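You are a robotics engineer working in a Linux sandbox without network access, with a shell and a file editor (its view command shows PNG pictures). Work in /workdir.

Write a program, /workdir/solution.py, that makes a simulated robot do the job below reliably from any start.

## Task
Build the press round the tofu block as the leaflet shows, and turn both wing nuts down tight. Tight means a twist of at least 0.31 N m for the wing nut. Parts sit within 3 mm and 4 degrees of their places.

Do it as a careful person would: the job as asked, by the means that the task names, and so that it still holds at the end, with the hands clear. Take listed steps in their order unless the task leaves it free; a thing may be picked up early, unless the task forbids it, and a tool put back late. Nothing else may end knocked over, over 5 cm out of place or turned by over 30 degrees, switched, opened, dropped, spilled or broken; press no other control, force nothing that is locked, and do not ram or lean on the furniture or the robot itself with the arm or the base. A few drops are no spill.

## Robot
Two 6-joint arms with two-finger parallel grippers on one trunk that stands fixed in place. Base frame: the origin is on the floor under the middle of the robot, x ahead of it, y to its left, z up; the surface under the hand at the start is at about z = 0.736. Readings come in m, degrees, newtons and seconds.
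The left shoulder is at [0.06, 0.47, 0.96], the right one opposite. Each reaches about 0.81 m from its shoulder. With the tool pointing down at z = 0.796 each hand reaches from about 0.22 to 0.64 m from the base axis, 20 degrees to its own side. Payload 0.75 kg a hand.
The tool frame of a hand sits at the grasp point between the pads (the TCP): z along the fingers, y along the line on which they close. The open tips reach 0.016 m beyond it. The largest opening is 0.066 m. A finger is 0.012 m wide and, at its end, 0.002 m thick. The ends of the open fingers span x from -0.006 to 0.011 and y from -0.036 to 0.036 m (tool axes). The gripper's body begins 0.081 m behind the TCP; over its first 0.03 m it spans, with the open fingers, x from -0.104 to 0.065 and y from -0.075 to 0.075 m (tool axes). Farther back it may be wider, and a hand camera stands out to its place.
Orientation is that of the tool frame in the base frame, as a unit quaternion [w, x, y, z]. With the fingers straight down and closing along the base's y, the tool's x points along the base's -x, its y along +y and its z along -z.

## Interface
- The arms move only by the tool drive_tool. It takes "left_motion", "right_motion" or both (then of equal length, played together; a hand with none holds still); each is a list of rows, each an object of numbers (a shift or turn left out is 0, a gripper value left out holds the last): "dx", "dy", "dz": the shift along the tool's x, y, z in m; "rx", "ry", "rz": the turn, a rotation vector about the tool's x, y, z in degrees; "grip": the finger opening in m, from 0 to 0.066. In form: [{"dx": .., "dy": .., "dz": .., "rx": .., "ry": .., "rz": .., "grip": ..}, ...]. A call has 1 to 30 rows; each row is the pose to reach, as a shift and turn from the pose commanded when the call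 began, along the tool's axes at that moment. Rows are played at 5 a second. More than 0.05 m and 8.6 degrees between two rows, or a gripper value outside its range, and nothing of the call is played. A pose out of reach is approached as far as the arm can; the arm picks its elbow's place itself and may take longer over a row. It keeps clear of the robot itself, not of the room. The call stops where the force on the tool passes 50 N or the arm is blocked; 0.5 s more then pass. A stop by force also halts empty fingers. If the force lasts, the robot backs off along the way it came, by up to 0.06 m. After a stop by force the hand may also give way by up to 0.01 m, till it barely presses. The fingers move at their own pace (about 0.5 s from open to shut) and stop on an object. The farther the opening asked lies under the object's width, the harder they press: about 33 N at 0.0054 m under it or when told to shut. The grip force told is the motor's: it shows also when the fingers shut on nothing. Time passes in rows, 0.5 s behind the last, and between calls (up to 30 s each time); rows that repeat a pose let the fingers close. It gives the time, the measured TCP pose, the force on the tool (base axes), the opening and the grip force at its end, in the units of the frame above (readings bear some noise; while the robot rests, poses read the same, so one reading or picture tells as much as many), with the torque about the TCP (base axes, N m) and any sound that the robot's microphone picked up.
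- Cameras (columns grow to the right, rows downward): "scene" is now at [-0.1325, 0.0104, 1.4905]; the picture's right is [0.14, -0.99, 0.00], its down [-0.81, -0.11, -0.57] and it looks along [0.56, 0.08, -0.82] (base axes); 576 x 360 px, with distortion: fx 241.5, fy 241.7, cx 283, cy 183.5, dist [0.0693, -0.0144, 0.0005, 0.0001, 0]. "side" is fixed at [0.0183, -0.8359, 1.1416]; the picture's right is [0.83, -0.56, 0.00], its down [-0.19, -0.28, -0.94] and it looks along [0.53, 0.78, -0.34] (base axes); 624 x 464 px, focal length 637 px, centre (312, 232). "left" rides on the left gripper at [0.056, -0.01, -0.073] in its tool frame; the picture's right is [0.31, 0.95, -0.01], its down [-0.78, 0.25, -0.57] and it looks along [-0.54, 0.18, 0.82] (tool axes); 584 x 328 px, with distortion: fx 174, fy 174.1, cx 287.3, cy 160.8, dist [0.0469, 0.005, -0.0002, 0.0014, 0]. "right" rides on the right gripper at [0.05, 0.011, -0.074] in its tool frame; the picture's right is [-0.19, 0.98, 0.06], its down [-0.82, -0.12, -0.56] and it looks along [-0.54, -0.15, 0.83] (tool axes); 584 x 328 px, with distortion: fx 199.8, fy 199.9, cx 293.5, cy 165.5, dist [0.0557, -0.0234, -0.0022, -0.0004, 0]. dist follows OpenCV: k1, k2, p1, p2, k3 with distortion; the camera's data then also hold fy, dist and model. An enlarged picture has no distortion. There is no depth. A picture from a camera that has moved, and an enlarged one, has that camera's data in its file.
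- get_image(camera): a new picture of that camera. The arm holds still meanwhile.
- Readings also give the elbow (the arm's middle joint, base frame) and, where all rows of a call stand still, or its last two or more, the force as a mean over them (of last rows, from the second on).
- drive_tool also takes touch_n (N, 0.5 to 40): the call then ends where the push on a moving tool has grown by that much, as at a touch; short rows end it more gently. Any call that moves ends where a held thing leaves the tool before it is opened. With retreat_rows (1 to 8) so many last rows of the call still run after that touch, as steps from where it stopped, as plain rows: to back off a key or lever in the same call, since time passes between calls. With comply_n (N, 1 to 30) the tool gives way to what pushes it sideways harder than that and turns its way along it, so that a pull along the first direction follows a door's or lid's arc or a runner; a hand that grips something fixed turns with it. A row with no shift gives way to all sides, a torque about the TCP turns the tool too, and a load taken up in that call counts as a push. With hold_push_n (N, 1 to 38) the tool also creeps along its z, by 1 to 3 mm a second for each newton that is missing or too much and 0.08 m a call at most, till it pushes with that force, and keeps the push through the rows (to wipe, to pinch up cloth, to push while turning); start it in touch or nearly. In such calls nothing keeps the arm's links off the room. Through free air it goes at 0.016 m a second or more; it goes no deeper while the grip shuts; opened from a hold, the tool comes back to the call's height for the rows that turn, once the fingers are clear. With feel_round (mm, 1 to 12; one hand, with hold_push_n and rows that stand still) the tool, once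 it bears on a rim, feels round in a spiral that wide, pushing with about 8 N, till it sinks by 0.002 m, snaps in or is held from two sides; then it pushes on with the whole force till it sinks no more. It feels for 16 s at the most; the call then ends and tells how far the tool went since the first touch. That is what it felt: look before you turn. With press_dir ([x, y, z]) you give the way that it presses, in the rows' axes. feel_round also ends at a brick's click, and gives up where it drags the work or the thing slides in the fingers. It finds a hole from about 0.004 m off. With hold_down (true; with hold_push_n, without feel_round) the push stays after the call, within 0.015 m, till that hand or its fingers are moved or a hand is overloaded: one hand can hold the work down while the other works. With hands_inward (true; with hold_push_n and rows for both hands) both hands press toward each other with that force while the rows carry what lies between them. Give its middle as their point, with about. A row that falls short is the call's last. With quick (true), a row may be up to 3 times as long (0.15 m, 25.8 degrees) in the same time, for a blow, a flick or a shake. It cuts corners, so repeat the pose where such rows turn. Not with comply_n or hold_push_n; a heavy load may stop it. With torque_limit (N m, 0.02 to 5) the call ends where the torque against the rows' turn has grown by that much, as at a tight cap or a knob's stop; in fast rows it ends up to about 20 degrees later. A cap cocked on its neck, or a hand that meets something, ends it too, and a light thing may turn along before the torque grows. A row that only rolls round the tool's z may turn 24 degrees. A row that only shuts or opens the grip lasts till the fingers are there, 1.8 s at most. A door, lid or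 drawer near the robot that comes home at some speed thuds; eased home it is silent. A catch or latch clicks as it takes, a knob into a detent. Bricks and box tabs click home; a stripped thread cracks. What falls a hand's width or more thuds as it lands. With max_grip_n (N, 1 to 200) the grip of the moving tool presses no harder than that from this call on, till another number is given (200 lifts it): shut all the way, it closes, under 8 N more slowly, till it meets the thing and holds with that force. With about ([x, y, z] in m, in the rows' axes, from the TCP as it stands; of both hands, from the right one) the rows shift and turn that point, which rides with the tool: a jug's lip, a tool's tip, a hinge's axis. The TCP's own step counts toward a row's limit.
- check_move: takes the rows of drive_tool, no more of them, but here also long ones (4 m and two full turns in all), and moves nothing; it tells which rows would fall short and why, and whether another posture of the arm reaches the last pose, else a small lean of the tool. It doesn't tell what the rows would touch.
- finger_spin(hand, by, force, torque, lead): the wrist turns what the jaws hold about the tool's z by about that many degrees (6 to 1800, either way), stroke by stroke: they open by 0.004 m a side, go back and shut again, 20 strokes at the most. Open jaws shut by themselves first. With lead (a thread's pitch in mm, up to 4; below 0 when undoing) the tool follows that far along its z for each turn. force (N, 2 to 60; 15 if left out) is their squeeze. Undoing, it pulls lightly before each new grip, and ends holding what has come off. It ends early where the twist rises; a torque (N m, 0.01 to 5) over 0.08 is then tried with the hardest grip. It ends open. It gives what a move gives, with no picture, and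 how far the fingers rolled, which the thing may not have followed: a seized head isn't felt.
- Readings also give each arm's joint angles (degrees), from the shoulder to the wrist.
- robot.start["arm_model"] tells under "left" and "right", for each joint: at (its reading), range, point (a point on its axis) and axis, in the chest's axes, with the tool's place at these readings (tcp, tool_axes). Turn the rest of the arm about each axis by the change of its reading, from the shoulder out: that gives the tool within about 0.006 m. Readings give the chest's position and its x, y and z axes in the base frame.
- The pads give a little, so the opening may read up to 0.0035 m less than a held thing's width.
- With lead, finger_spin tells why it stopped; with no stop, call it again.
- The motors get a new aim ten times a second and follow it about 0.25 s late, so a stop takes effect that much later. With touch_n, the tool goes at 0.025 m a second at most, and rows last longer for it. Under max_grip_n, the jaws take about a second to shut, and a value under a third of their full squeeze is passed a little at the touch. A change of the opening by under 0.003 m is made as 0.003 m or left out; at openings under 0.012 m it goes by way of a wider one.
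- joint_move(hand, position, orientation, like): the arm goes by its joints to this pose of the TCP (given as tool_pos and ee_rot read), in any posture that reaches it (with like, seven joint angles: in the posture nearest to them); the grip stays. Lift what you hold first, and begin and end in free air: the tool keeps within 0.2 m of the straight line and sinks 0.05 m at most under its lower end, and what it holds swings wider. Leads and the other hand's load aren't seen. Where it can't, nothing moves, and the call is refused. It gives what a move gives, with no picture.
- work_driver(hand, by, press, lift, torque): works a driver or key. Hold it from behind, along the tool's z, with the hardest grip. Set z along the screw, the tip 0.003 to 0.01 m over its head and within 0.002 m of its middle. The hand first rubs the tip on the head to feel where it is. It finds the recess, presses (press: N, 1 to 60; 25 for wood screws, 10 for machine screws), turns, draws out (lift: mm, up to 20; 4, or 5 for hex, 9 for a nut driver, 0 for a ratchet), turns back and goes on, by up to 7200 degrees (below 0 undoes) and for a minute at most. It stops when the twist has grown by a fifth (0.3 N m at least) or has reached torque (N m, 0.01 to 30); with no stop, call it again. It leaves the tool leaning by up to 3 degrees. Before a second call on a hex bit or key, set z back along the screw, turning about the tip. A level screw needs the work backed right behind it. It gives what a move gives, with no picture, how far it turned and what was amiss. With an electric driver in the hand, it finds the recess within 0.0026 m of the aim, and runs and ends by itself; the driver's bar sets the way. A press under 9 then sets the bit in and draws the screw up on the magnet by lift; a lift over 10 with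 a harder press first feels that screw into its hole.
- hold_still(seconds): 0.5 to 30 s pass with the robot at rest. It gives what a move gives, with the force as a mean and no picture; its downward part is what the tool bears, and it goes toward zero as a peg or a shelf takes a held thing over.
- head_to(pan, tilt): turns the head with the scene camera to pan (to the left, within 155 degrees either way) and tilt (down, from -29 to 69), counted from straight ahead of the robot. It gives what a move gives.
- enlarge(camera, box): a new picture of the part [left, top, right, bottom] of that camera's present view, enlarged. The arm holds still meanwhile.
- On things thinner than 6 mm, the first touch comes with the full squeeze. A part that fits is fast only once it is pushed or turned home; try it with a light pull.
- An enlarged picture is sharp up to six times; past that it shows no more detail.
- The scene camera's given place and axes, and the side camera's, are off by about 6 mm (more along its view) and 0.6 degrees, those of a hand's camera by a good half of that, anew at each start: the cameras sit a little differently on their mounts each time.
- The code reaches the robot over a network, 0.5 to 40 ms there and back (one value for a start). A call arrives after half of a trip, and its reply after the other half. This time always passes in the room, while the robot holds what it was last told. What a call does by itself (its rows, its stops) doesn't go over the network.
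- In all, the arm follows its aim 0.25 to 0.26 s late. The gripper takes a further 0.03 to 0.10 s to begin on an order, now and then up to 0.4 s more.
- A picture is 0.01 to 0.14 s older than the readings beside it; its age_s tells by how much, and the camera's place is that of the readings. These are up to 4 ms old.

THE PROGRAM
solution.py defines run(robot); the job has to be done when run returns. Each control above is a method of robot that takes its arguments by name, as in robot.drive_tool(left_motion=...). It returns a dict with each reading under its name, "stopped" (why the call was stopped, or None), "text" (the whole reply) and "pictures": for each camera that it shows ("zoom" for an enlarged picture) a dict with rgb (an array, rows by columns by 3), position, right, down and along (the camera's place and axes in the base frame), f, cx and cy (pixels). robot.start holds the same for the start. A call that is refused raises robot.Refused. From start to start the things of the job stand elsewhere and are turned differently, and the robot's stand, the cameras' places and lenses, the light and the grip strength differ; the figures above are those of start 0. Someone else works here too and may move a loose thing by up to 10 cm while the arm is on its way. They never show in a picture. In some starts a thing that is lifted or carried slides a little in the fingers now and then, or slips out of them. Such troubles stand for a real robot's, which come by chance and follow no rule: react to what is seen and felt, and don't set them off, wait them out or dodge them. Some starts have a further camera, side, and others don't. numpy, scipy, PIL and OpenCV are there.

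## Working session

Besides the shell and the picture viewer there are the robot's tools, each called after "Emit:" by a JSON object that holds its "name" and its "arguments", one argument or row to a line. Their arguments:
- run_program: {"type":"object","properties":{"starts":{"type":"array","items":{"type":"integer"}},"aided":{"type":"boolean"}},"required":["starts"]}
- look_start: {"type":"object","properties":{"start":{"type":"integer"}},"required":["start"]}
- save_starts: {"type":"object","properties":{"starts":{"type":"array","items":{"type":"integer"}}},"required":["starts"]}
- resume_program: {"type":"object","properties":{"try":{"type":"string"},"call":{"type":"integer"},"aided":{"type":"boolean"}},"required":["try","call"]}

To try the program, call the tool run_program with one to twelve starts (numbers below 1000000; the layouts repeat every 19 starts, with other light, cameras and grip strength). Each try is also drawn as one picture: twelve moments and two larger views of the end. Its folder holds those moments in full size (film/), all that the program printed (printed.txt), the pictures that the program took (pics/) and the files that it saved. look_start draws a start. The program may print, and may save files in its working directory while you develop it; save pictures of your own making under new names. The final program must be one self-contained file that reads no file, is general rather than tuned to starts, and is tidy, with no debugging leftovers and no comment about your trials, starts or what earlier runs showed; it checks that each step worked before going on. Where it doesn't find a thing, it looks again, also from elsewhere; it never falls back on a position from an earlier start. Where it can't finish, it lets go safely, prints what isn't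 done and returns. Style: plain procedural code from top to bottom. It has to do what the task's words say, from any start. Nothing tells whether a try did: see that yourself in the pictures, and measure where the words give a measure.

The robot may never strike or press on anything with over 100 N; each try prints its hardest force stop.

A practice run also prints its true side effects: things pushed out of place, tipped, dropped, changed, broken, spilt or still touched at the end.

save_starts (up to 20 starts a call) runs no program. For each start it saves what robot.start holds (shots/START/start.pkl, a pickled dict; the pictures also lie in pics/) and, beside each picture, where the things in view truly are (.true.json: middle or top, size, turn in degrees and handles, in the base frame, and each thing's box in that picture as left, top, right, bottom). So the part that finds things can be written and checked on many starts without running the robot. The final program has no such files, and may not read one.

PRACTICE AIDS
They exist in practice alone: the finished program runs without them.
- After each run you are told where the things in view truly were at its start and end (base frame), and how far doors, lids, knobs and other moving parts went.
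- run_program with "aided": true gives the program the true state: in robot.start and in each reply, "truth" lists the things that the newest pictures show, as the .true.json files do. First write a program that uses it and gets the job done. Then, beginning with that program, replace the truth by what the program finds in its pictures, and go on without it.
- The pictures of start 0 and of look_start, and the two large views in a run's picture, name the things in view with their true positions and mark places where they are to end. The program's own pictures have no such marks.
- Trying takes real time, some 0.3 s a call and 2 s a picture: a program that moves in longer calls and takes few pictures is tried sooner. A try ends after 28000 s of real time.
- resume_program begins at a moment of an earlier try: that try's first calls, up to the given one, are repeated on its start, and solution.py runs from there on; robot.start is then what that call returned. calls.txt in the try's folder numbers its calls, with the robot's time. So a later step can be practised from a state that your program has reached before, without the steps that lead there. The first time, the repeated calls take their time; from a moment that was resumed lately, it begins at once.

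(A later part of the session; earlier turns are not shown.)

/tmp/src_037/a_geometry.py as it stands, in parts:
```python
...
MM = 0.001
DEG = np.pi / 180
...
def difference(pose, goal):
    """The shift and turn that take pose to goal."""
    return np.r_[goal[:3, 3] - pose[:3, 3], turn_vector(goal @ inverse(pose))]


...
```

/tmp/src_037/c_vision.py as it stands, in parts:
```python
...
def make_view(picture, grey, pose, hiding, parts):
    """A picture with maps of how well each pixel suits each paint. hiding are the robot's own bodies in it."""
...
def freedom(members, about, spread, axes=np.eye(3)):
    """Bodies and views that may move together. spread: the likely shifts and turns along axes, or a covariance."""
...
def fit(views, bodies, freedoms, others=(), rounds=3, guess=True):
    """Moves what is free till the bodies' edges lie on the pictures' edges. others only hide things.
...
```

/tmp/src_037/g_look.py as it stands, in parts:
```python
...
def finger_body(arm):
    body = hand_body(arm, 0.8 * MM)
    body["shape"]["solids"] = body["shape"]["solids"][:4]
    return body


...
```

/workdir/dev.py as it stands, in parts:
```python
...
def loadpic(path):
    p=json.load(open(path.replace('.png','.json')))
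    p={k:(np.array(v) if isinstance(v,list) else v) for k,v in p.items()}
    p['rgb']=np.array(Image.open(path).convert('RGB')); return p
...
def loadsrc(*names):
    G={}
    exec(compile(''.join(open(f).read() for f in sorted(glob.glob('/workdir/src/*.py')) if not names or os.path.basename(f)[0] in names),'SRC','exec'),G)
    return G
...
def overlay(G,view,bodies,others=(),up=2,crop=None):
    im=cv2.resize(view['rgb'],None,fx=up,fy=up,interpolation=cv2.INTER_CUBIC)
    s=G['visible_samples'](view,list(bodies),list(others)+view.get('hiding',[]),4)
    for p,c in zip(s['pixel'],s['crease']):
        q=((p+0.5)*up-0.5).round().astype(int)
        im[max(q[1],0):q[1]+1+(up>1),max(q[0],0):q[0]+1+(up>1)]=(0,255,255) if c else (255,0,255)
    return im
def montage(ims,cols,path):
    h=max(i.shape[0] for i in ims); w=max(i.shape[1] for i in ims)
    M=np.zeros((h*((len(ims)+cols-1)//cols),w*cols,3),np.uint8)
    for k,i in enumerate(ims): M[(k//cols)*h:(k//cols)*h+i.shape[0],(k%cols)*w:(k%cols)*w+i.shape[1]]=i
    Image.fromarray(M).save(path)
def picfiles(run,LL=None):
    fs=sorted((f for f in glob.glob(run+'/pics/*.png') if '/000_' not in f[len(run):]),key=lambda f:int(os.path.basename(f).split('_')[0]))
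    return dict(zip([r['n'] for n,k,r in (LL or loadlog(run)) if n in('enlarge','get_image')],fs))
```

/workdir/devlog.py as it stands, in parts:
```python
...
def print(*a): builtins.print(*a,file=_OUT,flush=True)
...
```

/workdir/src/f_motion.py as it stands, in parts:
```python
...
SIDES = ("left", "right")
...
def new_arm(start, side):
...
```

```bash
cd /workdir && cat src/f_motion.py; cat jr.py
```

```text
# ---------------------------------------------------------------- moving the arms
# A joint comes to rest short of its command, by an amount that depends on the way it went. The command leads by that.

SIDES = ("left", "right")
OPEN, HOVER = 0.066, 0.035
WEIGHTS = {"tofu": 2.5, "plate": 0.8, "bar": 0.8, "wide side": 0.5, "wide end": 0.3, "narrow side": 0.25}


def new_arm(start, side):
    model = start["arm_model"][side]
    chest = shift(start["chest position"])
    chest[:3, :3] = np.transpose(start["chest axes"])
    tool = shift(model["tcp"])
    tool[:3, :3] = Rotation.from_matrix(np.transpose(model["tool_axes"])).as_matrix()
    arm = dict(side=side, shoulder=carry_points(chest, model["point"][1]), error=0 * ERROR_SPREAD,
               doubt=np.diag(ERROR_SPREAD ** 2), mount=inverse(chest @ tool) @ camera_pose(start["pictures"][side]),
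               grey=table_grey(start["pictures"][side]), learned=np.zeros((2, 6)), grip=OPEN, held=None)
    note_readings(arm, start)
    return arm


def note_readings(arm, reply):
    side = arm["side"]
    arm["angles"] = reply[side + "_joint angles"]
    sense = -1 if side == "left" else 1
    joints = np.delete(arm["angles"], 2) * [sense, 1, 1, sense, 1, sense] * DEG
    frames = arm_frames(arm, joints)
    place = frames[-1, :3, 3]
    rates = np.cross(np.einsum("nij,nj->ni", frames[:-1, :3, :3], JOINT_AXES), place - frames[:-1, :3, 3]).T
    arm["joints"] = joints + np.linalg.pinv(rates) @ (reply[side + "_tool_pos"] - place)
    arm["opening"] = reply[side + "_width"]
    arm["twist"] = float(frames[-1, :3, 2] @ reply[side + "_ft_torque"])


def leads(arm, joints):
    """By how much the command must lead each joint when it falls (first row) and when it grows (second row)."""
    forearm = FOREARM * np.sin(joints[1] + joints[2])
    radius = UPPER_ARM * np.sin(joints[1] + UPPER_ARM_LEAN) + forearm
    usual = [[-0.3, -4.2 * radius, -3.3 * forearm, -0.07, -0.3, -0.2], [0.3, -0.45, -0.1, 0.07, -0.15, 0.2]]
    weight = WEIGHTS.get(arm["held"]["kind"], 0) if arm["held"] else 0
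    return (usual - 0.4 * weight * np.r_[0, radius, forearm, 0, 0, 0]) * DEG + arm["learned"]


def take_command(cell, arm):
    """Commands the arm to stay where it is, so that its command is known."""
    arm["command"] = arm["joints"] + leads(arm, arm["joints"]).mean(0)
    pose = arm_frames(arm, arm["command"])[-1]
    orientation = np.roll(Rotation.from_matrix(pose[:3, :3]).as_quat(), 1)
    try:
        note_readings(arm, cell["robot"].joint_move(hand=arm["side"], position=pose[:3, 3].tolist(),
                                                    orientation=orientation.tolist(), like=arm["angles"]))
    except cell["robot"].Refused:
        arm["command"] = arm["joints"]


def play(cell, tracks, **options):
    """Plays rows of joint commands, given as (arm, rows) for one arm or both. Rows that are too long are split."""
    tracks = [(arm, np.r_[[arm["command"]], commands]) for arm, commands in tracks]
    marks = np.r_[0, np.cumsum(np.ceil(np.max([row_counts(arm, commands, 0.048) for arm, commands in tracks], 0)))]
    for first in range(1, int(marks[-1]) + 1, 30):
        motions = {}
        for arm, commands in tracks:
            origin = inverse(arm_frames(arm, arm["command"])[-1])
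            motions[arm["side"] + "_motion"] = rows = []
            for command in interpolate(np.arange(first, marks[-1] + 1)[:30], marks, commands):
                step = origin @ arm_frames(arm, command)[-1]
                values = np.r_[step[:3, 3], turn_vector(step) / DEG, arm["grip"]]
                rows.append(dict(zip(("dx", "dy", "dz", "rx", "ry", "rz", "grip"), values.tolist())))
                arm["command"] = command
        reply = cell["robot"].drive_tool(**motions, **options)
        for arm in cell["arms"]:
            note_readings(arm, reply)
        if reply["stopped"] or "out of reach" in reply["text"]:
            for arm in cell["arms"]:
                take_command(cell, arm)
            raise Failed(reply["stopped"] or "a hand could not reach its aim")


def row_counts(arm, path, pace):
    """How many rows each leg of a joint path takes at so many metres a row. A hand that only rolls may go faster."""
    poses = [arm_frames(arm, joints)[-1] for joints in path]
    steps = np.array([difference(a, b) for a, b in zip(poses, poses[1:])])
    fastest = 7.5 * DEG + 0.2 * pace if np.ptp(path[:, :5], axis=0).any() else 20 * DEG
    turns = np.linalg.norm(steps[:, 3:], axis=1) / min(fastest, pace / 0.12)
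    return np.maximum(np.linalg.norm(steps[:, :3], axis=1) / pace, turns) + 1e-6


def follow(cell, paths, pace, learn=True):
    """Moves through joint readings, given as (arm, path) for one arm or both, easing in and out."""
    legs = len(paths[0][1])
    marks = np.linspace(0, legs, legs * int(np.ceil(16 / legs)) + 1)
    fine = [interpolate(marks, np.arange(legs + 1), np.r_[[arm["joints"]], path]) for arm, path in paths]
    counts = np.max([row_counts(arm, path, pace) for (arm, _), path in zip(paths, fine)], 0)
    rows = int(counts.sum() + 3)
    speeds = np.minimum(np.minimum(np.arange(rows), np.arange(rows)[::-1]) + 1, 3)
    progress = np.r_[0, np.cumsum(speeds)] / speeds.sum() * counts.sum()
    tracks, ways = [], []
    for (arm, _), path in zip(paths, fine):
        aims = interpolate(progress, np.r_[0, np.cumsum(counts)], path)
        commands, way = [arm["command"]], np.zeros(6)
        for before, aim in zip(aims, aims[1:]):
            way = np.where(abs(aim - before) > 1e-7, np.sign(aim - before), way)
            commands.append(np.where(way == 0, commands[-1], aim + np.choose(way > 0, leads(arm, aim))))
        tracks.append((arm, commands[1:] + commands[-1:] * 2))
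        ways.append(way)
    play(cell, tracks)
    if learn:
        for (arm, _), path, way in zip(paths, fine, ways):
            short = np.clip(path[-1] - arm["joints"], -DEG, DEG) * (way != 0)
            gain = 0.3 + np.r_[0.4, 0.4, 0.3, 0, 0, 0.15] * [way < 0, way > 0]
            arm["learned"] = np.clip(arm["learned"] + gain * short, -2 * DEG, 2 * DEG)


def straight_path(arm, goal):
    pose = hand_pose(arm)
    path = joints_for(arm, np.array([between(pose, goal, share) for share in np.linspace(0, 1, 9)[1:]]))
    path[:, 5] = np.unwrap(np.r_[arm["joints"][5], path[:, 5]])[1:]
    return np.clip(path, LOWEST - 0.7 * DEG, HIGHEST + 0.7 * DEG)


def move_straight(cell, arm, goal, pace):
    follow(cell, [(arm, straight_path(arm, goal))], pace)


def rise(cell, arm):
    move_straight(cell, arm, shift(Z * HOVER) @ hand_pose(arm), 8 * MM)


def set_grip(cell, arm, opening, force=200):
    """Moves the fingers. A gentle squeeze is built up slowly, which takes some seconds."""
    arm["grip"] = float(np.clip(opening, 0, OPEN))
    for limit in [5] * 4 + [force] * 3 if force < 15 else [force]:
        play(cell, [(arm, [arm["command"]] * 4)], max_grip_n=limit)
        print('      grip', arm["opening"] / MM, cell["robot"].last[arm["side"] + "_gripper_force"]) if force < 15 else None


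def weighed_misses(pose, goal, points):
    """How far points that ride with the tool are from their goals; height and slant count less than the rest."""
    shifts = (carry_points(goal, points) - carry_points(pose, points)) * [1, 1, 0.3]
    return np.r_[shifts.ravel() / np.sqrt(len(points)), 0.02 * difference(pose, goal)[3:]]


def step_to(cell, arm, goal, points, in_air=True, press=0.0):
    """A short, exact move of points that ride with the tool. Stiff joints stay still where the wrist can make up.

    press is how much farther down the shoulder alone is sent. A stiff joint that sticks is eased, lest it slip later.
    """
    joints = joints_for(arm, goal)
    joints[5] = arm["joints"][5] + wrap(joints[5] - arm["joints"][5])
    limited = np.clip(joints, LOWEST - 0.7 * DEG, HIGHEST + 0.7 * DEG)
    still = abs(limited - arm["joints"]) < np.r_[(0.15, 0, 0.7) if in_air else (0.4, 0, 1.9), 0, 0, 0] * DEG
    free = ~still & (limited == joints)
    joints = np.where(still, arm["joints"], limited)
    misses = [weighed_misses(true_pose(arm, joints + 1e-5 * way), goal, points) for way in np.eye(7, 6)]
    joints[free] += np.linalg.lstsq((misses[6] - np.array(misses[:6])[free]).T / 1e-5, misses[6])[0]
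    joints[1] += press / length((goal[:3, 3] - arm["shoulder"])[:2])
    if abs(joints[1] - arm["joints"][1]) < 0.07 * DEG:
        joints[1] = arm["joints"][1]
    follow(cell, [(arm, [joints])], 4 * MM, in_air)
    stuck = (joints - arm["joints"]) * ~still * [1, 0, 1, 0, 0, 0]
    if not in_air and abs(stuck).max() > 0.3 * DEG:
        play(cell, [(arm, [arm["command"] - stuck])])


def level_misses(arm, goal, points, change=0):
    return (carry_points(goal, points) - carry_points(true_pose(arm, arm["joints"] + change), points))[:, :2]


def steer(cell, arm, goal, points, keep, radius=0.0):
    """Brings points that ride with the tool over their goals by the wrist alone, by way of a circle if it has a radius.

    keep is the share of the joints' strain that is kept up against friction. With none, the wrist goes slack while
    the arm presses on.
    """
    misses = np.array([level_misses(arm, goal, points, 1e-5 * way).ravel() for way in np.eye(7, 6)[3:]])
    circle = np.r_[ring_ways(10 if radius else 1) * radius, np.zeros((2, 3))][:, :2]
    changes = (misses[3] + np.tile(circle, len(points))) @ np.linalg.pinv((misses[3] - misses[:3]) / 1e-5, 0.05)
    strain = np.clip(arm["command"] - arm["joints"], -DEG, DEG)
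    eased = arm["joints"] + keep * strain + (1 - keep) * leads(arm, arm["joints"]).mean(0)
    play(cell, [(arm, np.r_[(eased if keep else arm["command"])[:3], eased[3:]] + np.c_[0 * changes, changes])])


def centre(cell, arm, goal, points, tolerance, keep):
    for _ in range(8):
        print('      centre', difference(goal, hand_pose(arm)) / U6, '%.1f' % (np.linalg.norm(level_misses(arm, goal, points), axis=1).max() / MM))
        if np.linalg.norm(level_misses(arm, goal, points), axis=1).max() < tolerance:
            return
        steer(cell, arm, goal, points, keep)


def height_over(arm, goal, points):
    return (carry_points(hand_pose(arm), points) - carry_points(goal, points))[:, 2].mean()


def line_up(cell, arm, goal, points, tolerance, in_air=True):
    for _ in range(3):
        step_to(cell, arm, goal, points, in_air)
        if -1.5 * MM < height_over(arm, goal, points) < 2.5 * MM:
            break
    centre(cell, arm, goal, points, tolerance, 0.5)


def sink(cell, arm, goal, points, lowest_height=0.5 * MM):
    """Goes down till the points are that high over their goals or meet a light resistance. Gives their height."""
    wanted = height = height_over(arm, goal, points)
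    while height > lowest_height and height - wanted < 3 * MM:
        wanted, likely = min(wanted, height + 1.2 * MM) - 2.2 * MM, height - 1.2 * MM
        step_to(cell, arm, shift(Z * likely) @ goal, points, False, likely - wanted)
        height = height_over(arm, goal, points)
        print('      sink %.1f' % (wanted / MM), difference(goal, hand_pose(arm)) / U6)
    return height


from dev import *
import sys
np.set_printoptions(suppress=True,precision=1,linewidth=200)
G=loadsrc()
L=loadlog('runs/'+sys.argv[1]); a,b=map(int,sys.argv[2:4])
for name,kw,r in L:
    if a<=r['n']<=b and 'left_tool_pos' in r:
        for s in('left','right'):
            m=kw.get(s+'_motion')
            if m: print(r['n'],s[0],len(m),'cmd',np.array([m[-1][k] for k in('dx','dy','dz')])*1e3,np.array([m[-1][k] for k in('rx','ry','rz')]),'pos',np.array(r[s+'_tool_pos'])*1e3,'J',np.delete(r[s+'_joint angles'],2),'F',np.array(r[s+'_contact_force']).round())
```

```bash
cd /workdir && PYTHONPATH=$PYTHONPATH:/workdir python jr.py 038_start160 429 459 | sed 's/  */ /g' | cut -c1-170; echo;  PYTHONPATH=$PYTHONPATH:/workdir python jr.py 038_start160 147 166 | sed 's/  */ /g' | cut -c1-170; sed -n '/^def look(/,/^def [a-k,m-z]/p' src/g_look.py | head -60
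```

```text
429 r 30 cmd [-87.6 595.4 193.3] [ -0.4 -0.5 -85.2] pos [352.3 -28.3 820.2] J [ 56.8 44.2 68.1 -0.8 67.7 -28. ] F [0. 2. 2.]
432 r 6 cmd [-0.1 -1.3 6.6] [0.3 0.2 0.1] pos [352.6 -27.7 812.7] J [ 56.8 45. 68.1 -0.8 66.9 -28. ] F [0. 0. 2.]
433 r 10 cmd [ 0.9 0.5 23.5] [0.1 0.1 0. ] pos [351.8 -30.8 788.4] J [ 56.8 47.1 69.1 -1.1 64.4 -28. ] F [-2. -5. 3.]
434 r 5 cmd [-1.1 0. 2.4] [-0. -0.3 0.2] pos [352.5 -29.6 788.2] J [ 56.8 47.3 68.8 -1. 64.4 -27.8] F [-4. -7. 7.]
435 r 6 cmd [2.3 1. 3.8] [-0.3 0.7 -0.1] pos [352.6 -29.4 788.2] J [ 56.7 47.2 68.8 -1. 64.3 -27.8] F [ 1. 1. 12.]
436 r 11 cmd [ -3.9 -2.3 -45.4] [ 1. -2.3 -0.4] pos [352.3 -29.1 811.7] J [ 56.8 44.7 68.8 -0.9 66.4 -28.1] F [ 3. 4. -3.]
437 r 10 cmd [ 4.5 2.2 38.9] [-0.8 1.9 0.5] pos [353.2 -28.8 789.7] J [ 56.8 46.9 69.1 -1.1 63.8 -27.7] F [1. 1. 2.]
438 r 5 cmd [-1. 0. 1.8] [-0. -0.3 -0.5] pos [352.9 -29.2 788.4] J [ 56.8 47.1 69. -1.1 64. -27.6] F [-2. -4. 6.]
439 r 5 cmd [0.9 0.5 2.8] [-0.1 0.3 -0. ] pos [353.1 -29.1 788.4] J [ 56.8 47.1 69. -1.1 63.9 -27.7] F [-1. -2. 10.]
440 r 4 cmd [0. 0. 0.] [0. 0. 0.] pos [354.4 -28.8 788.1] J [ 56.7 47.3 68.7 -1.1 64. -27.8] F [-2. -5. 7.]
441 r 4 cmd [0. 0. 0.] [0. 0. 0.] pos [354.4 -28.8 788.1] J [ 56.7 47.3 68.7 -1.1 64. -27.8] F [-3. -6. 6.]
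442 r 4 cmd [0. 0. 0.] [0. 0. 0.] pos [354.4 -28.8 788.1] J [ 56.7 47.3 68.7 -1.1 64. -27.8] F [-3. -4. 7.]
443 r 4 cmd [0. 0. 0.] [0. 0. 0.] pos [354.4 -28.8 788.1] J [ 56.7 47.3 68.7 -1.1 64. -27.8] F [-3. -4. 6.]
444 r 4 cmd [0. 0. 0.] [0. 0. 0.] pos [354.6 -28.8 788. ] J [ 56.7 47.3 68.7 -1.1 64. -27.8] F [-0. -2. 7.]
445 r 4 cmd [0. 0. 0.] [0. 0. 0.] pos [354.8 -28.7 788. ] J [ 56.6 47.3 68.7 -1.1 63.9 -27.8] F [1. 0. 6.]
446 r 4 cmd [0. 0. 0.] [0. 0. 0.] pos [354.8 -28.7 788. ] J [ 56.6 47.3 68.7 -1.1 63.9 -27.8] F [ 2. -0. 7.]
449 r 6 cmd [ 3. 5.5 -0.1] [-1.6 0.9 0.4] pos [350.7 -31.1 787. ] J [ 56.6 47.4 68.7 -0.2 65. -28. ] F [2. 1. 4.]
450 r 3 cmd [-0.7 1. -0. ] [-0.3 -0.2 0.2] pos [348.9 -31.2 786.4] J [ 56.6 47.4 68.9 0.2 65. -28. ] F [2. 2. 4.]
451 r 3 cmd [-1. -0.7 -0. ] [ 0.2 -0.3 0. ] pos [348.4 -31.6 786.1] J [ 56.6 47.5 68.9 0.3 65.2 -28. ] F [-2. -4. 3.]
452 r 3 cmd [-1.4 -1.2 -0. ] [ 0.3 -0.4 -0. ] pos [348.8 -30.7 786.2] J [ 56.6 47.5 68.9 0.4 65. -28. ] F [-1. -2. 4.]
453 r 3 cmd [-0.5 -0.9 -0. ] [ 0.3 -0.1 -0.1] pos [350. -28.9 785.7] J [ 56.6 47.5 68.9 0.1 64.3 -28. ] F [1. 2. 4.]
454 r 3 cmd [ 1.4 0.2 -0. ] [-0.1 0.4 0.1] pos [349.9 -29.2 785.7] J [ 56.7 47.5 68.9 -0.2 64.3 -27.7] F [-1. -2. 4.]
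455 r 3 cmd [ 1. 0.3 -0. ] [-0.1 0.3 0. ] pos [349.3 -29.9 785.5] J [ 56.8 47.5 68.9 -0.2 64.6 -27.7] F [ 1. -1. 2.]
456 r 1 cmd [ -3.5 -1.9 -13.3] [ 0.7 -1.3 0. ] pos [348.9 -30.4 785.5] J [ 56.8 47.5 68.9 -0.2 64.8 -27.7] F [ 3. 4. -0.]
457 r 4 cmd [0. 0. 0.] [0. 0. 0.] pos [348.7 -30.7 786.1] J [ 56.8 47.5 68.9 -0.2 64.9 -27.7] F [1. 2. 0.]
458 r 15 cmd [ -2.7 -7.2 -64. ] [ 0.9 -1.2 0.3] pos [352. -29.6 842. ] J [ 56.5 43. 65.9 -0.1 72.1 -28. ] F [-0. -0. -4.]

147 r 29 cmd [-386.4 455.8 232.5] [ -8.7 -23.8 -0. ] pos [ 649.9 -176.6 776.1] J [27.8 61.8 45.9 -5.8 48.8 31.1] F [-6. -4. 2.]
150 r 8 cmd [ 2.9 -0.7 14.5] [ 0.4 -0.6 1.2] pos [ 652.6 -176.4 762.4] J [27.8 63.7 44.9 -6.5 47.4 32.7] F [-9. -5. 3.]
151 r 5 cmd [-14.9 8.3 -17.7] [-1.6 -2. 0.3] pos [ 655.3 -174.1 766.2] J [27.8 63.7 44.4 -6.3 47.2 32.8] F [-1. -1. -2.]
152 r 8 cmd [20.9 -9.6 27.1] [ 1.3 2. -0.3] pos [ 653.2 -174.2 753. ] J [27.9 65. 44.3 -6.4 46.5 33. ] F [-8. -5. 3.]
153 r 5 cmd [ 0.9 -1.3 2.3] [ 0.3 -0.1 -0. ] pos [ 654. -174. 753.] J [27.9 65. 44.3 -6.7 46.2 33.2] F [-4. -2. 4.]
154 r 6 cmd [ 1.2 -1. 1.7] [0.2 0.1 0. ] pos [ 654.9 -173.5 752.9] J [27.9 65. 44.3 -6.8 45.8 33.2] F [ 1. -0. 3.]
155 r 3 cmd [-5.2 0.5 -5.8] [-0.1 -0.5 -0.1] pos [ 655.2 -173.6 752.6] J [28. 65. 44.4 -7. 45.6 33.2] F [6. 4. 2.]
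156 r 3 cmd [-2.3 0.3 -2.7] [-0. -0.2 -0.1] pos [ 655. -173.8 752.7] J [28. 65. 44.3 -7. 45.8 33.2] F [4. 3. 2.]
157 r 3 cmd [-0.1 -0.3 0. ] [ 0. 0. -0.] pos [ 655. -173.8 752.7] J [28. 65. 44.3 -7. 45.8 33.2] F [3. 2. 2.]
158 r 3 cmd [-0.1 -0.1 -0.1] [ 0. 0. -0.] pos [ 654.7 -174. 752.8] J [28. 65. 44.3 -7. 46. 33.2] F [1. 1. 3.]
159 r 7 cmd [-14. 5.9 -21.7] [-0.7 -1. 0.8] pos [ 654.1 -174.5 761.7] J [28. 64.6 43.3 -6.8 48.3 33.2] F [ 0. 1. -3.]
160 r 5 cmd [-3.7 1.3 -3.5] [-0.2 -0.7 -0.1] pos [ 657.5 -173.1 771.3] J [28. 63.4 44.1 -7. 47.1 33.2] F [ 9. 5. -2.]
161 r 7 cmd [19.2 -7.8 20.3] [ 1.2 2.5 -0.6] pos [ 654.3 -174.8 764.3] J [28. 63.8 44.5 -6.9 47.3 33.2] F [1. 0. 2.]
162 r 7 cmd [ 2.7 -0.7 9.3] [-0.2 -0.5 0.4] pos [ 654.5 -174.8 753.1] J [28. 64.9 44.5 -7.2 46. 33.4] F [-7. -5. 2.]
163 r 5 cmd [ 1.3 -0.2 1.9] [-0. 0.1 0.1] pos [ 655.2 -174.6 752.9] J [27.9 65.1 44. -7. 46.2 33.5] F [-10. -5. 5.]
164 r 6 cmd [ 5.1 -1.9 3.5] [ 0.3 1. -0.6] pos [ 655.7 -174.5 752.6] J [27.8 65.1 44.2 -6.6 45.8 33. ] F [-1. -0. 7.]
165 r 3 cmd [-5.7 2.1 -6.5] [-0.5 -0.5 0.4] pos [ 654.8 -174.6 752.7] J [27.8 65. 44.3 -6.4 46. 33. ] F [7. 4. 3.]
166 r 30 cmd [ 226.7 -407.2 -458.5] [ 9.2 23.7 -1.9] pos [ 260.8 -621.8 1017.9] J [-37. -20.2 118.7 -0.1 80.7 -37. ] F [ 3. -2. 1.]
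def look(cell, arm, target, spread, axes=np.eye(3), about=None):
    """Fits the hand, the target and the parts round it to new pictures. Tells whether the target was there.

    spread is how far the target is likely to have shifted and turned, along these axes and about that point.
    """
    middle, base = centre_of(target), cell["base"]
    radius = max(target["shape"]["span"] + 0.03, 0.06)
    frame = middle + ring_ways(8) * radius
    own = [hand_view(cell, arm)] + ([hand_view(cell, arm, middle + ring_ways(8) * 0.045)] if radius < 0.07 else [])
    scene = scene_view(cell, np.r_[frame + Z * 0.02, frame - Z * 0.06])
    near = [part for part in cell["parts"] if length(centre_of(part) - middle) < 0.15 + part["shape"]["span"]]
    press, before = press_parts(cell), [part["pose"] for part in cell["parts"]]
    best, members = dict(match=0.62, poses=before), press if target is base else [target]
    for factor in wider_and_wider(members):
        freedoms = [sliding(part, 0.5 * MM, 0.4 * DEG) for part in near
                    if not (among(part, [target, base]) or covered(cell, part))]
        if target is not base:
            freedoms += [freedom(group, base["pose"][:3, 3], share * np.r_[1.5 * MM, 1.5 * MM, 0, 0, 0, 0.6 * DEG])
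                         for group, share in ((press, factor), (frame_parts(cell), 0.5)) if group]
        freedoms.append(freedom(members, middle if about is None else about, factor * np.array(spread), axes))
        hand = fit_hand(arm, own, [scene], near, freedoms, [part for part in cell["parts"] if not among(part, near)])
        if target["seen"] > 12 and target["match"] > best["match"] + (0.05 if factor == 1 else 0.03 + 5 / target["seen"]):
            best = dict(match=target["match"], hand=hand, poses=[
                part["pose"] if part["match"] > 0.6 or among(part, press) else pose
                for part, pose in zip(cell["parts"], before)])
        set_poses(cell["parts"], before)
        if best["match"] > 0.88:
            break
    set_poses(cell["parts"], best["poses"])
    target["match"] = best["match"]
    if "hand" in best:
        learn_error(arm, arm["joints"], *best["hand"])
    return "hand" in best


def refit(cell, views, members, far, angle):
```

```bash
cd /workdir && head -c 1500 runs/038_start160/out.txt; echo; cat dev.py; sed -n 200,262p src/g_look.py
```

```text
  search wide side [('0.84', array([616., 229., 736.])), ('0.83', array([616., 229., 736.]))]
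  search bar [('0.85', array([680., 216., 736.])), ('0.74', array([682., 193., 736.]))]
  review
  near wide side 0.92/483 [618.1 231.3  20. ] [89.9  0.   0. ]
  [47] NEAR wide side [616. 232. 756.] True
  near bar 0.97/484 [684.4 218.    9. ] [95.5  0.   0. ]
  [61] NEAR bar [684. 220. 745.] True
  dish [0.61, 0.87, 0.9, 0.89, 0.86, 0.66, 0.63, 0.6, 0.58, 0.52]
   TRUE yaw -105.0
  checkpoint 64
ASIDE narrow side 0.2673688050506607
  [67] look narrow side m 0.96/222 views 0.81 0.89 hand [ 0.3  0.1 -0.4  0.   0.   0. ] moved [-0.2  0.1  0.   0.   0.  -0.1]
      centre [ 0.  -1.   0.3  0.   0.1 -0.2] 1.1
      sink 3.3 [-0.8  0.5  3.2  0.5  0.3 -0.2]
      sink 1.1 [-0.5  0.5  1.5  0.6  0.4 -0.2]
      sink -1.1 [ 0.7 -1.   0.8  0.2 -0.  -0.2]
      centre [ 0.7 -1.   0.8  0.2 -0.  -0.2] 1.3
      centre [ 0.1 -0.2  0.5  0.5  0.2 -0.2] 0.2
   pick miss [-0.1  0.2 -0.5 -0.5 -0.2  0.2] opening 11.2 of 12.021262871134002
      opened 37.1
  review narrow side 0.70 [0. 0. 0.] LOST dish 0.82 [-4.  0.  0.]
  near narrow side 0.98/413 [452.7 262.3  10. ] [83.5  0.   0. ]
  [95] NEAR narrow side [452. 264. 746.] True
  [101] look base m 0.95/426 views 0.85 0.97 hand [ 0.   0.  -0.6  0.1  0.   0. ] moved [-0.   0.1  0.   0.   0.   0. ]
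  [106] look base m 0.95/306 views 0.91 0.96 hand [ 0.8  0.6 -1.5 -0.1 -0.1 -0. ] moved [ 0.6  1.7  0.   0.   0.  -0.5]
[ 1.  -0.3  4.2  0.  -0.4 -0.3]
[-1.4 -
import pickle, numpy as np, json, glob, os
from PIL import Image
def loadlog(run):
    out=[]
    with open(f'{run}/log.pkl','rb') as f:
        while True:
            try: out.append(pickle.load(f))
            except EOFError: break
    return out
def loadpic(path):
    p=json.load(open(path.replace('.png','.json')))
    p={k:(np.array(v) if isinstance(v,list) else v) for k,v in p.items()}
    p['rgb']=np.array(Image.open(path).convert('RGB')); return p
import cv2
def loadsrc(*names):
    G={}
    exec(compile(''.join(open(f).read() for f in sorted(glob.glob('/workdir/src/*.py')) if not names or os.path.basename(f)[0] in names),'SRC','exec'),G)
    return G
NAME={'press base':'base','tofu block':'tofu','narrow side board':'narrow side','wide side board':'wide side','narrow end board':'narrow end','wide end board':'wide end','pressing plate':'plate','cross bar':'bar','press collar':'collar','wing nut':'nut'}
def overlay(G,view,bodies,others=(),up=2,crop=None):
    im=cv2.resize(view['rgb'],None,fx=up,fy=up,interpolation=cv2.INTER_CUBIC)
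    s=G['visible_samples'](view,list(bodies),list(others)+view.get('hiding',[]),4)
    for p,c in zip(s['pixel'],s['crease']):
        q=((p+0.5)*up-0.5).round().astype(int)
        im[max(q[1],0):q[1]+1+(up>1),max(q[0],0):q[0]+1+(up>1)]=(0,255,255) if c else (255,0,255)
    return im
def montage(ims,cols,path):
    h=max(i.shape[0] for i in ims); w=max(i.shape[1] for i in ims)
    M=np.zeros((h*((len(ims)+cols-1)//cols),w*cols,3),np.uint8)
    for k,i in enumerate(ims): M[(k//cols)*h:(k//cols)*h+i.shape[0],(k%cols)*w:(k%cols)*w+i.shape[1]]=i
    Image.fromarray(M).save(path)
def picfiles(run,LL=None):
    fs=sorted((f for f in glob.glob(run+'/pics/*.png') if '/000_' not in f[len(run):]),key=lambda f:int(os.path.basename(f).split('_')[0]))
    return dict(zip([r['n'] for n,k,r in (LL or loadlog(run)) if n in('enlarge','get_image')],fs))
        relearn(arm, own, 1)
    factor = 1 / (1 + np.mean([arm["error"][STRETCH] for arm in cell["arms"]]))
    for thing in parts + scene_views + [cell["scene"]] + [view for own in sightings for view, _ in own]:
        thing["pose"] = stretched(thing["pose"], factor)
    resize(cell, cell["size"] * factor)
    for arm, own in zip(cell["arms"], sightings):
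        relearn(arm, own, 0.2)


def survey(cell, pan):
    """Finds the parts and gets to know the robot's errors, with the head turned so many degrees to the left."""
    robot = cell["robot"]
    for arm in cell["arms"]:
        forget_error(arm, slice(None))
        take_command(cell, arm)
    follow(cell, [(arm, [parked_joints(arm)]) for arm in cell["arms"]], 0.045)
    robot.head_to(pan=pan, tilt=50)
    picture = robot.get_image(camera="scene")["pictures"]["scene"]
    cell.update(parts=[], scene=dict(pose=camera_pose(picture), grey=table_grey(picture)))
    views = table_views(cell)
    find_base(cell, views)
    find_standing_parts(cell, views)
    calibrate(cell, views)
    robot_frame = twist(np.mean([arm["error"][WHOLE] for arm in cell["arms"]], 0), MIDDLE)
    cell["front"] = carry_points(robot_frame, (0.225, 0, TABLE)) * [1, 1, 0] + Z * TABLE
    cell["fixtures"] = [dict(shape=box_shape((-400, -700, 0), corner), pose=shift(cell["front"]))
                        for corner in ((5, 700, 15), (-44, 700, 140))]
    review(cell)


def set_poses(bodies, poses):
    for body, pose in zip(bodies, poses):
        body["pose"] = pose


def wider_and_wider(members):
    """Yields how widely to search. A long part is also tried farther along, since its long edges suit anywhere."""
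    yield from (1, 4)
    for slide in (-0.035, 0.035) * int(members[0]["shape"]["span"] > 0.04):
        motion = shift(slide * members[0]["pose"][:3, 0])
        set_poses(members, [motion @ member["pose"] for member in members])
        yield 4


def look(cell, arm, target, spread, axes=np.eye(3), about=None):
    """Fits the hand, the target and the parts round it to new pictures. Tells whether the target was there.

    spread is how far the target is likely to have shifted and turned, along these axes and about that point.
    """
    middle, base = centre_of(target), cell["base"]
    radius = max(target["shape"]["span"] + 0.03, 0.06)
    frame = middle + ring_ways(8) * radius
    own = [hand_view(cell, arm)] + ([hand_view(cell, arm, middle + ring_ways(8) * 0.045)] if radius < 0.07 else [])
    scene = scene_view(cell, np.r_[frame + Z * 0.02, frame - Z * 0.06])
    near = [part for part in cell["parts"] if length(centre_of(part) - middle) < 0.15 + part["shape"]["span"]]
    press, before = press_parts(cell), [part["pose"] for part in cell["parts"]]
    best, members = dict(match=0.62, poses=before), press if target is base else [target]
    for factor in wider_and_wider(members):
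        freedoms = [sliding(part, 0.5 * MM, 0.4 * DEG) for part in near
                    if not (among(part, [target, base]) or covered(cell, part))]
        if target is not base:
            freedoms += [freedom(group, base["pose"][:3, 3], share * np.r_[1.5 * MM, 1.5 * MM, 0, 0, 0, 0.6 * DEG])
                         for group, share in ((press, factor), (frame_parts(cell), 0.5)) if group]
```

```bash
cd /workdir && cat > mt.py <<'E'
# mt.py glob : redo the hand cameras' mount fits
from dev import *
import sys
np.set_printoptions(suppress=True,precision=1,linewidth=200)
G=loadsrc(); globals().update({k:v for k,v in G.items() if not k.startswith('__')})
def first_calls(run,n=30):
    out=[]
    with open(f'{run}/log.pkl','rb') as f:
        while len(out)<n+15:
            try: out.append(pickle.load(f))
            except EOFError: break
    return out
def mount_views(run,side):
    L=first_calls(run); pf=picfiles(run,L); start=L[0][2]
    start['pictures']={s:loadpic(f'{run}/pics/000_{s}.png') for s in('left','right')}
    arm=new_arm(start,side)
    pics=[loadpic(pf[r['n']]) for n,k,r in L if n=='get_image' and k['camera']==side][:5]
    return arm,[dict(make_view(p,arm['grey'],arm['mount'],[],[]),rgb=p['rgb']) for p in pics]
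if __name__=='__main__':
    ims=[]
    for run in sorted(glob.glob('runs/'+sys.argv[1])):
        for side in SIDES:
            arm,vs=mount_views(run,side); body=dict(finger_body(arm),pose=np.eye(4),margin=0)
            fr=freedom(vs,arm['mount'][:3,3],[3*MM]*3+[0.25*DEG]*3)
            fit(vs,[body],[fr])
            print(run[5:],side[0],arm['mount'][:3,3]/MM,difference(arm['mount'],vs[0]['pose'])/np.r_[[MM]*3,[DEG]*3],'m %.2f'%body['match'],body['seen'],np.sqrt(np.diag(fr['doubt']))[:3]/MM)
            ims.append(overlay(G,vs[0],[body])[150:,200:1000])
    montage(ims[:4],2,'/tmp/m.png')
E
PYTHONPATH=$PYTHONPATH:/workdir timeout 400 python mt.py '038*' 2>&1 | tail -30;  PYTHONPATH=$PYTHONPATH:/workdir timeout 100 python mt.py '038*160' >/dev/null 2>&1
```

```text
038_start138 l [ 55.   -9.4 -72.5] [-0.7 -1.7 -1.   0.   0.2 -0.1] m 0.90 270 [0.2 0.4 0.3]
038_start138 r [ 47.3  18.  -73.4] [-2.9 -0.2 -0.2  0.1  0.  -0. ] m 0.91 290 [0.2 0.4 0.3]
038_start152 l [ 50.1 -13.5 -73.1] [-0.7  1.4 -3.4 -0.2  0.3 -0.1] m 0.91 370 [0.2 0.4 0.2]
038_start152 r [ 50.9  19.8 -70.4] [-7.  -2.8  4.2  0.  -0.3  0.3] m 0.85 400 [0.2 0.3 0.2]
038_start153 l [ 53.8 -15.5 -72.4] [ 3.4 -4.3 -2.8  0.1  0.1 -0.2] m 0.86 265 [0.3 0.4 0.3]
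038_start153 r [ 49.3  12.9 -72.9] [-0.9 -1.5  3.3  0.1 -0.   0.1] m 0.81 285 [0.2 0.4 0.3]
038_start154 l [ 50.2 -19.1 -70.2] [-3.5 -0.6  7.5 -0.1 -0.1 -0.1] m 0.88 375 [0.2 0.3 0.2]
038_start154 r [ 47.5  13.2 -71.6] [-1.9  0.7  0.4 -0.   0.2  0.3] m 0.87 380 [0.2 0.4 0.2]
038_start155 l [ 47.5 -11.1 -69.8] [ 0.4 -0.6  0.6  0.1  0.1 -0.4] m 0.86 385 [0.2 0.4 0.2]
038_start155 r [ 53.2  14.  -70.3] [-2.  -0.7  3.8 -0.  -0.   0.3] m 0.90 405 [0.2 0.4 0.2]
038_start156 l [ 47.9 -10.6 -71.8] [ 1.7 -5.1 -1.4  0.  -0.1 -0.1] m 0.87 300 [0.2 0.4 0.3]
038_start156 r [ 49.6  12.7 -73. ] [-4.6  0.8  1.1  0.  -0.2 -0.1] m 0.87 375 [0.2 0.4 0.2]
038_start157 l [ 46.3 -15.2 -69.1] [ 0.2 -5.1 -1.9 -0.1  0.1 -0.3] m 0.89 375 [0.2 0.4 0.2]
038_start157 r [ 45.7  18.3 -70.5] [-0.2 -1.  -3.4  0.2  0.1 -0.2] m 0.88 335 [0.2 0.4 0.2]
038_start158 l [ 47.5 -15.8 -71.6] [ 4.4 -0.2 -2.2  0.   0.  -0.3] m 0.87 335 [0.2 0.4 0.2]
038_start158 r [ 52.2  15.8 -69.1] [-3.4 -0.6  1.2  0.1 -0.1  0.3] m 0.82 375 [0.2 0.4 0.2]
038_start159 l [ 42.7 -12.6 -67.4] [ 3.9 -0.5 -1.1  0.1  0.2 -0.4] m 0.88 370 [0.2 0.4 0.2]
038_start159 r [ 52.2  17.4 -70.3] [-3.9 -2.4  3.4  0.1 -0.1  0.2] m 0.83 345 [0.2 0.4 0.2]
038_start160 l [ 52.9 -19.7 -72.7] [ 0.8  0.8  2.7  0.   0.  -0.3] m 0.91 315 [0.2 0.4 0.3]
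038_start160 r [ 48.9  19.1 -73.1] [ 1.3 -0.8 -0.8  0.4 -0.1 -0.8] m 0.77 280 [0.2 0.4 0.3]
038_start171 l [ 45.   -8.7 -68.9] [ 0.5 -3.1 -0.4  0.   0.1 -0.3] m 0.88 405 [0.2 0.4 0.2]
038_start171 r [ 48.    9.6 -68.3] [-2.6 -3.5  2.   0.1 -0.1 -0.2] m 0.75 390 [0.2 0.4 0.2]
038_start172 l [ 52.2 -10.2 -71. ] [ 1.6 -2.6 -4.6 -0.1  0.1  0.1] m 0.82 285 [0.2 0.4 0.3]
038_start172 r [ 52.1  15.7 -72.6] [ 4.9 -2.4 -4.4  0.  -0.   0.2] m 0.81 275 [0.3 0.4 0.3]
```

View /tmp/m.png

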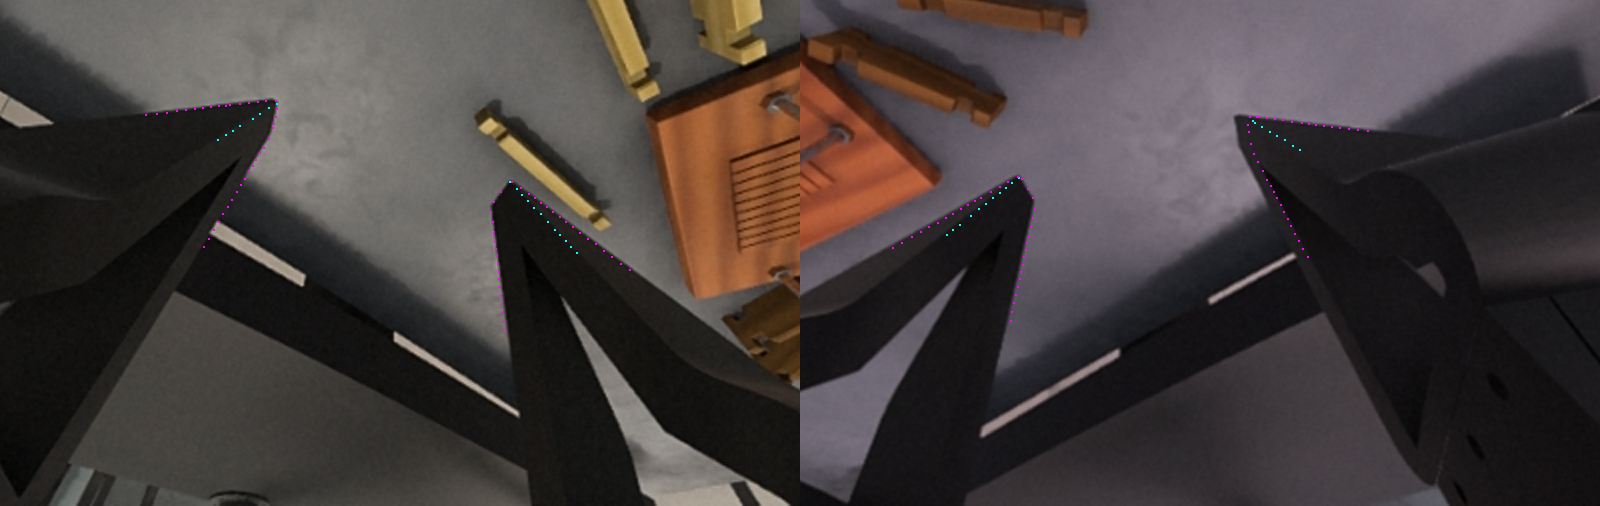

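```bash
cd /workdir && sed -n '/^def freedom/,$p' src/c_vision.py
```

```text
def freedom(members, about, spread, axes=np.eye(3)):
    """Bodies and views that may move together. spread: the likely shifts and turns along axes, or a covariance."""
    spread = np.array(spread, float)
    if spread.ndim == 2:
        basis = np.linalg.cholesky(spread + 1e-12 * np.eye(6))
    else:
        basis = (np.kron(np.eye(2), axes) * spread)[:, spread > 0]
    return dict(members=members, about=np.array(about), basis=basis, amount=np.zeros(basis.shape[1]))


def sliding(body, far, angle):
    return freedom([body], body["pose"][:3, 3], [far, far, 0, 0, 0, angle])


def among(thing, things):
    return any(thing is other for other in things)


def sample_rates(view, bodies, samples, freedoms):
    """How far each sample moves along its normal, in pixels, with each way in which things may move."""
    local = carry_points(inverse(view["pose"]), samples["point"])
    normal = samples["normal"]
    pull = np.c_[normal, -(normal * local[:, :2]).sum(1) / local[:, 2]] * (view["f"] / local[:, 2:])
    pull = pull @ view["pose"][:3, :3].T
    blocks = []
    for free in freedoms:
        moves = np.array([among(body, free["members"]) for body in bodies], float) - among(view, free["members"])
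        rates = np.c_[pull, np.cross(samples["point"] - free["about"], pull)] @ free["basis"]
        blocks.append(rates * moves[samples["body"], None])
    return np.concatenate(blocks, 1)


def match_edges(rates, places, quality, weight, amount, starts, blurs):
    """Improves several guesses at once while the pull of the edges is narrowed; gives the best and its doubt."""
    rates, places, quality = (v.astype(np.float32) for v in (rates, places, quality))
    size = len(amount)
    steps = starts
    for blur in blurs:
        misses = places - (steps.astype(np.float32) @ rates.T)[..., None]
        likely = quality * np.exp(-0.5 * np.minimum((misses / blur) ** 2, 40))
        total = likely.sum(2)
        pull = weight * np.minimum(total, 1) * total / (total + 0.1) / (1 + 0.3 * blur ** 2)
        miss = (likely * misses).sum(2) / (total + 1e-9)
        stiffness = (rates.T * pull[:, None]) @ rates + np.eye(size)
        steps = steps + np.linalg.solve(stiffness, ((pull * miss) @ rates - steps - amount)[..., None])[..., 0]
    scores = likely.max(2) @ np.sqrt(weight) - 0.5 * ((steps + amount) ** 2).sum(1)
    return steps[np.argmax(scores)], np.linalg.inv(stiffness[np.argmax(scores)])


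def fit(views, bodies, freedoms, others=(), rounds=3, guess=True):
    """Moves what is free till the bodies' edges lie on the pictures' edges. others only hide things.

    Each body gets "seen" (its samples in sight) and "match" (the share of them that found their edge); each freedom
    gets "doubt", the covariance that is left.
    """
    random = np.random.default_rng(0)
    size = sum(len(free["amount"]) for free in freedoms)
    doubt = np.eye(size)
    for body in bodies:
        body.update(seen=0, match=0.0)
    for view in views:
        view["match"] = 0.0
    for free in freedoms:
        free["doubt"] = free["basis"] @ free["basis"].T
    for lap in range(rounds):
        columns = []
        for number, view in enumerate(views):
            samples = visible_samples(view, bodies, list(others) + view.get("hiding", []), 9 if lap == 0 else 6)
            if len(samples["body"]) < 3:
                continue
            rates = sample_rates(view, bodies, samples, freedoms)
            spread = np.sqrt(((rates @ doubt) * rates).sum(1))
            places, quality = edge_candidates(view, samples, np.minimum(3 * spread + (5 if lap == 1 else 3), 70))
            _, line, counts = np.unique(samples["line"], return_inverse=True, return_counts=True)
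            bias = 0.15 ** 2 + (np.where(samples["crease"], 0.2, 0.1) * samples["density"]) ** 2
            weight = samples["trust"] * np.where(samples["crease"], 0.4, 1) / (0.3 ** 2 + counts[line] * bias)
            columns.append((rates, places, quality, weight, spread, samples["body"], np.full(len(weight), number),
                            samples["trust"] * np.where(samples["behind"] == samples["paint"], 0.3, 1)))
        if not columns:
            return
        rates, places, quality, weight, spread, owner, source, worth = (np.concatenate(c) for c in zip(*columns))
        amount = np.concatenate([free["amount"] for free in freedoms])
        starts = np.zeros((1, size))
        blurs = [2.0, 1.4, 1.0, 0.8, 0.8] if lap < rounds - 1 else [1.0, 0.8, 0.8, 0.8]
        wide = np.percentile(spread, 85)
        if guess and lap == 0 and wide > 1.5:
            blur = float(np.clip(0.3 * wide, 2, 7))
            some = random.permutation(len(weight))[:300]
            guesses = random.normal(size=(3000 if wide > 5 else 400, size))
            guesses *= random.uniform(0.2, 1.3, (len(guesses), 1))
            misses = ((places[some] - (guesses @ rates[some].T)[..., None]) / blur).astype(np.float32)
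            scores = (quality[some].astype(np.float32) / (1 + misses ** 2)).max(2) @ np.sqrt(weight[some])
            starts = np.r_[starts, guesses[np.argsort(-scores)[:24 if wide > 5 else 8]]]
            blurs = np.geomspace(blur * 1.2, 1.2, 9)
        step, doubt = match_edges(rates, places, quality, weight, amount, starts, blurs)
        first = 0
        for free in freedoms:
            own = slice(first, first + len(free["amount"]))
            first = own.stop
            motion = twist(free["basis"] @ step[own], free["about"])
            free["amount"] = free["amount"] + step[own]
            free["doubt"] = free["basis"] @ doubt[own, own] @ free["basis"].T
            free["about"] = carry_points(motion, free["about"])
            for member in free["members"]:
                member["pose"] = motion @ member["pose"]
    hits = ramp((quality * np.exp(-0.5 * ((places - (rates @ step)[:, None]) / 1.3) ** 2)).max(1), 0.05, 0.4)
    for number, body in enumerate(bodies):
        own = owner == number
        body.update(seen=int(own.sum()), match=float(hits[own] @ worth[own] / (worth[own].sum() + 1e-9)))
    for number, view in enumerate(views):
        own = source == number
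        view["match"] = float(hits[own] @ worth[own] / (worth[own].sum() + 1e-9))
```

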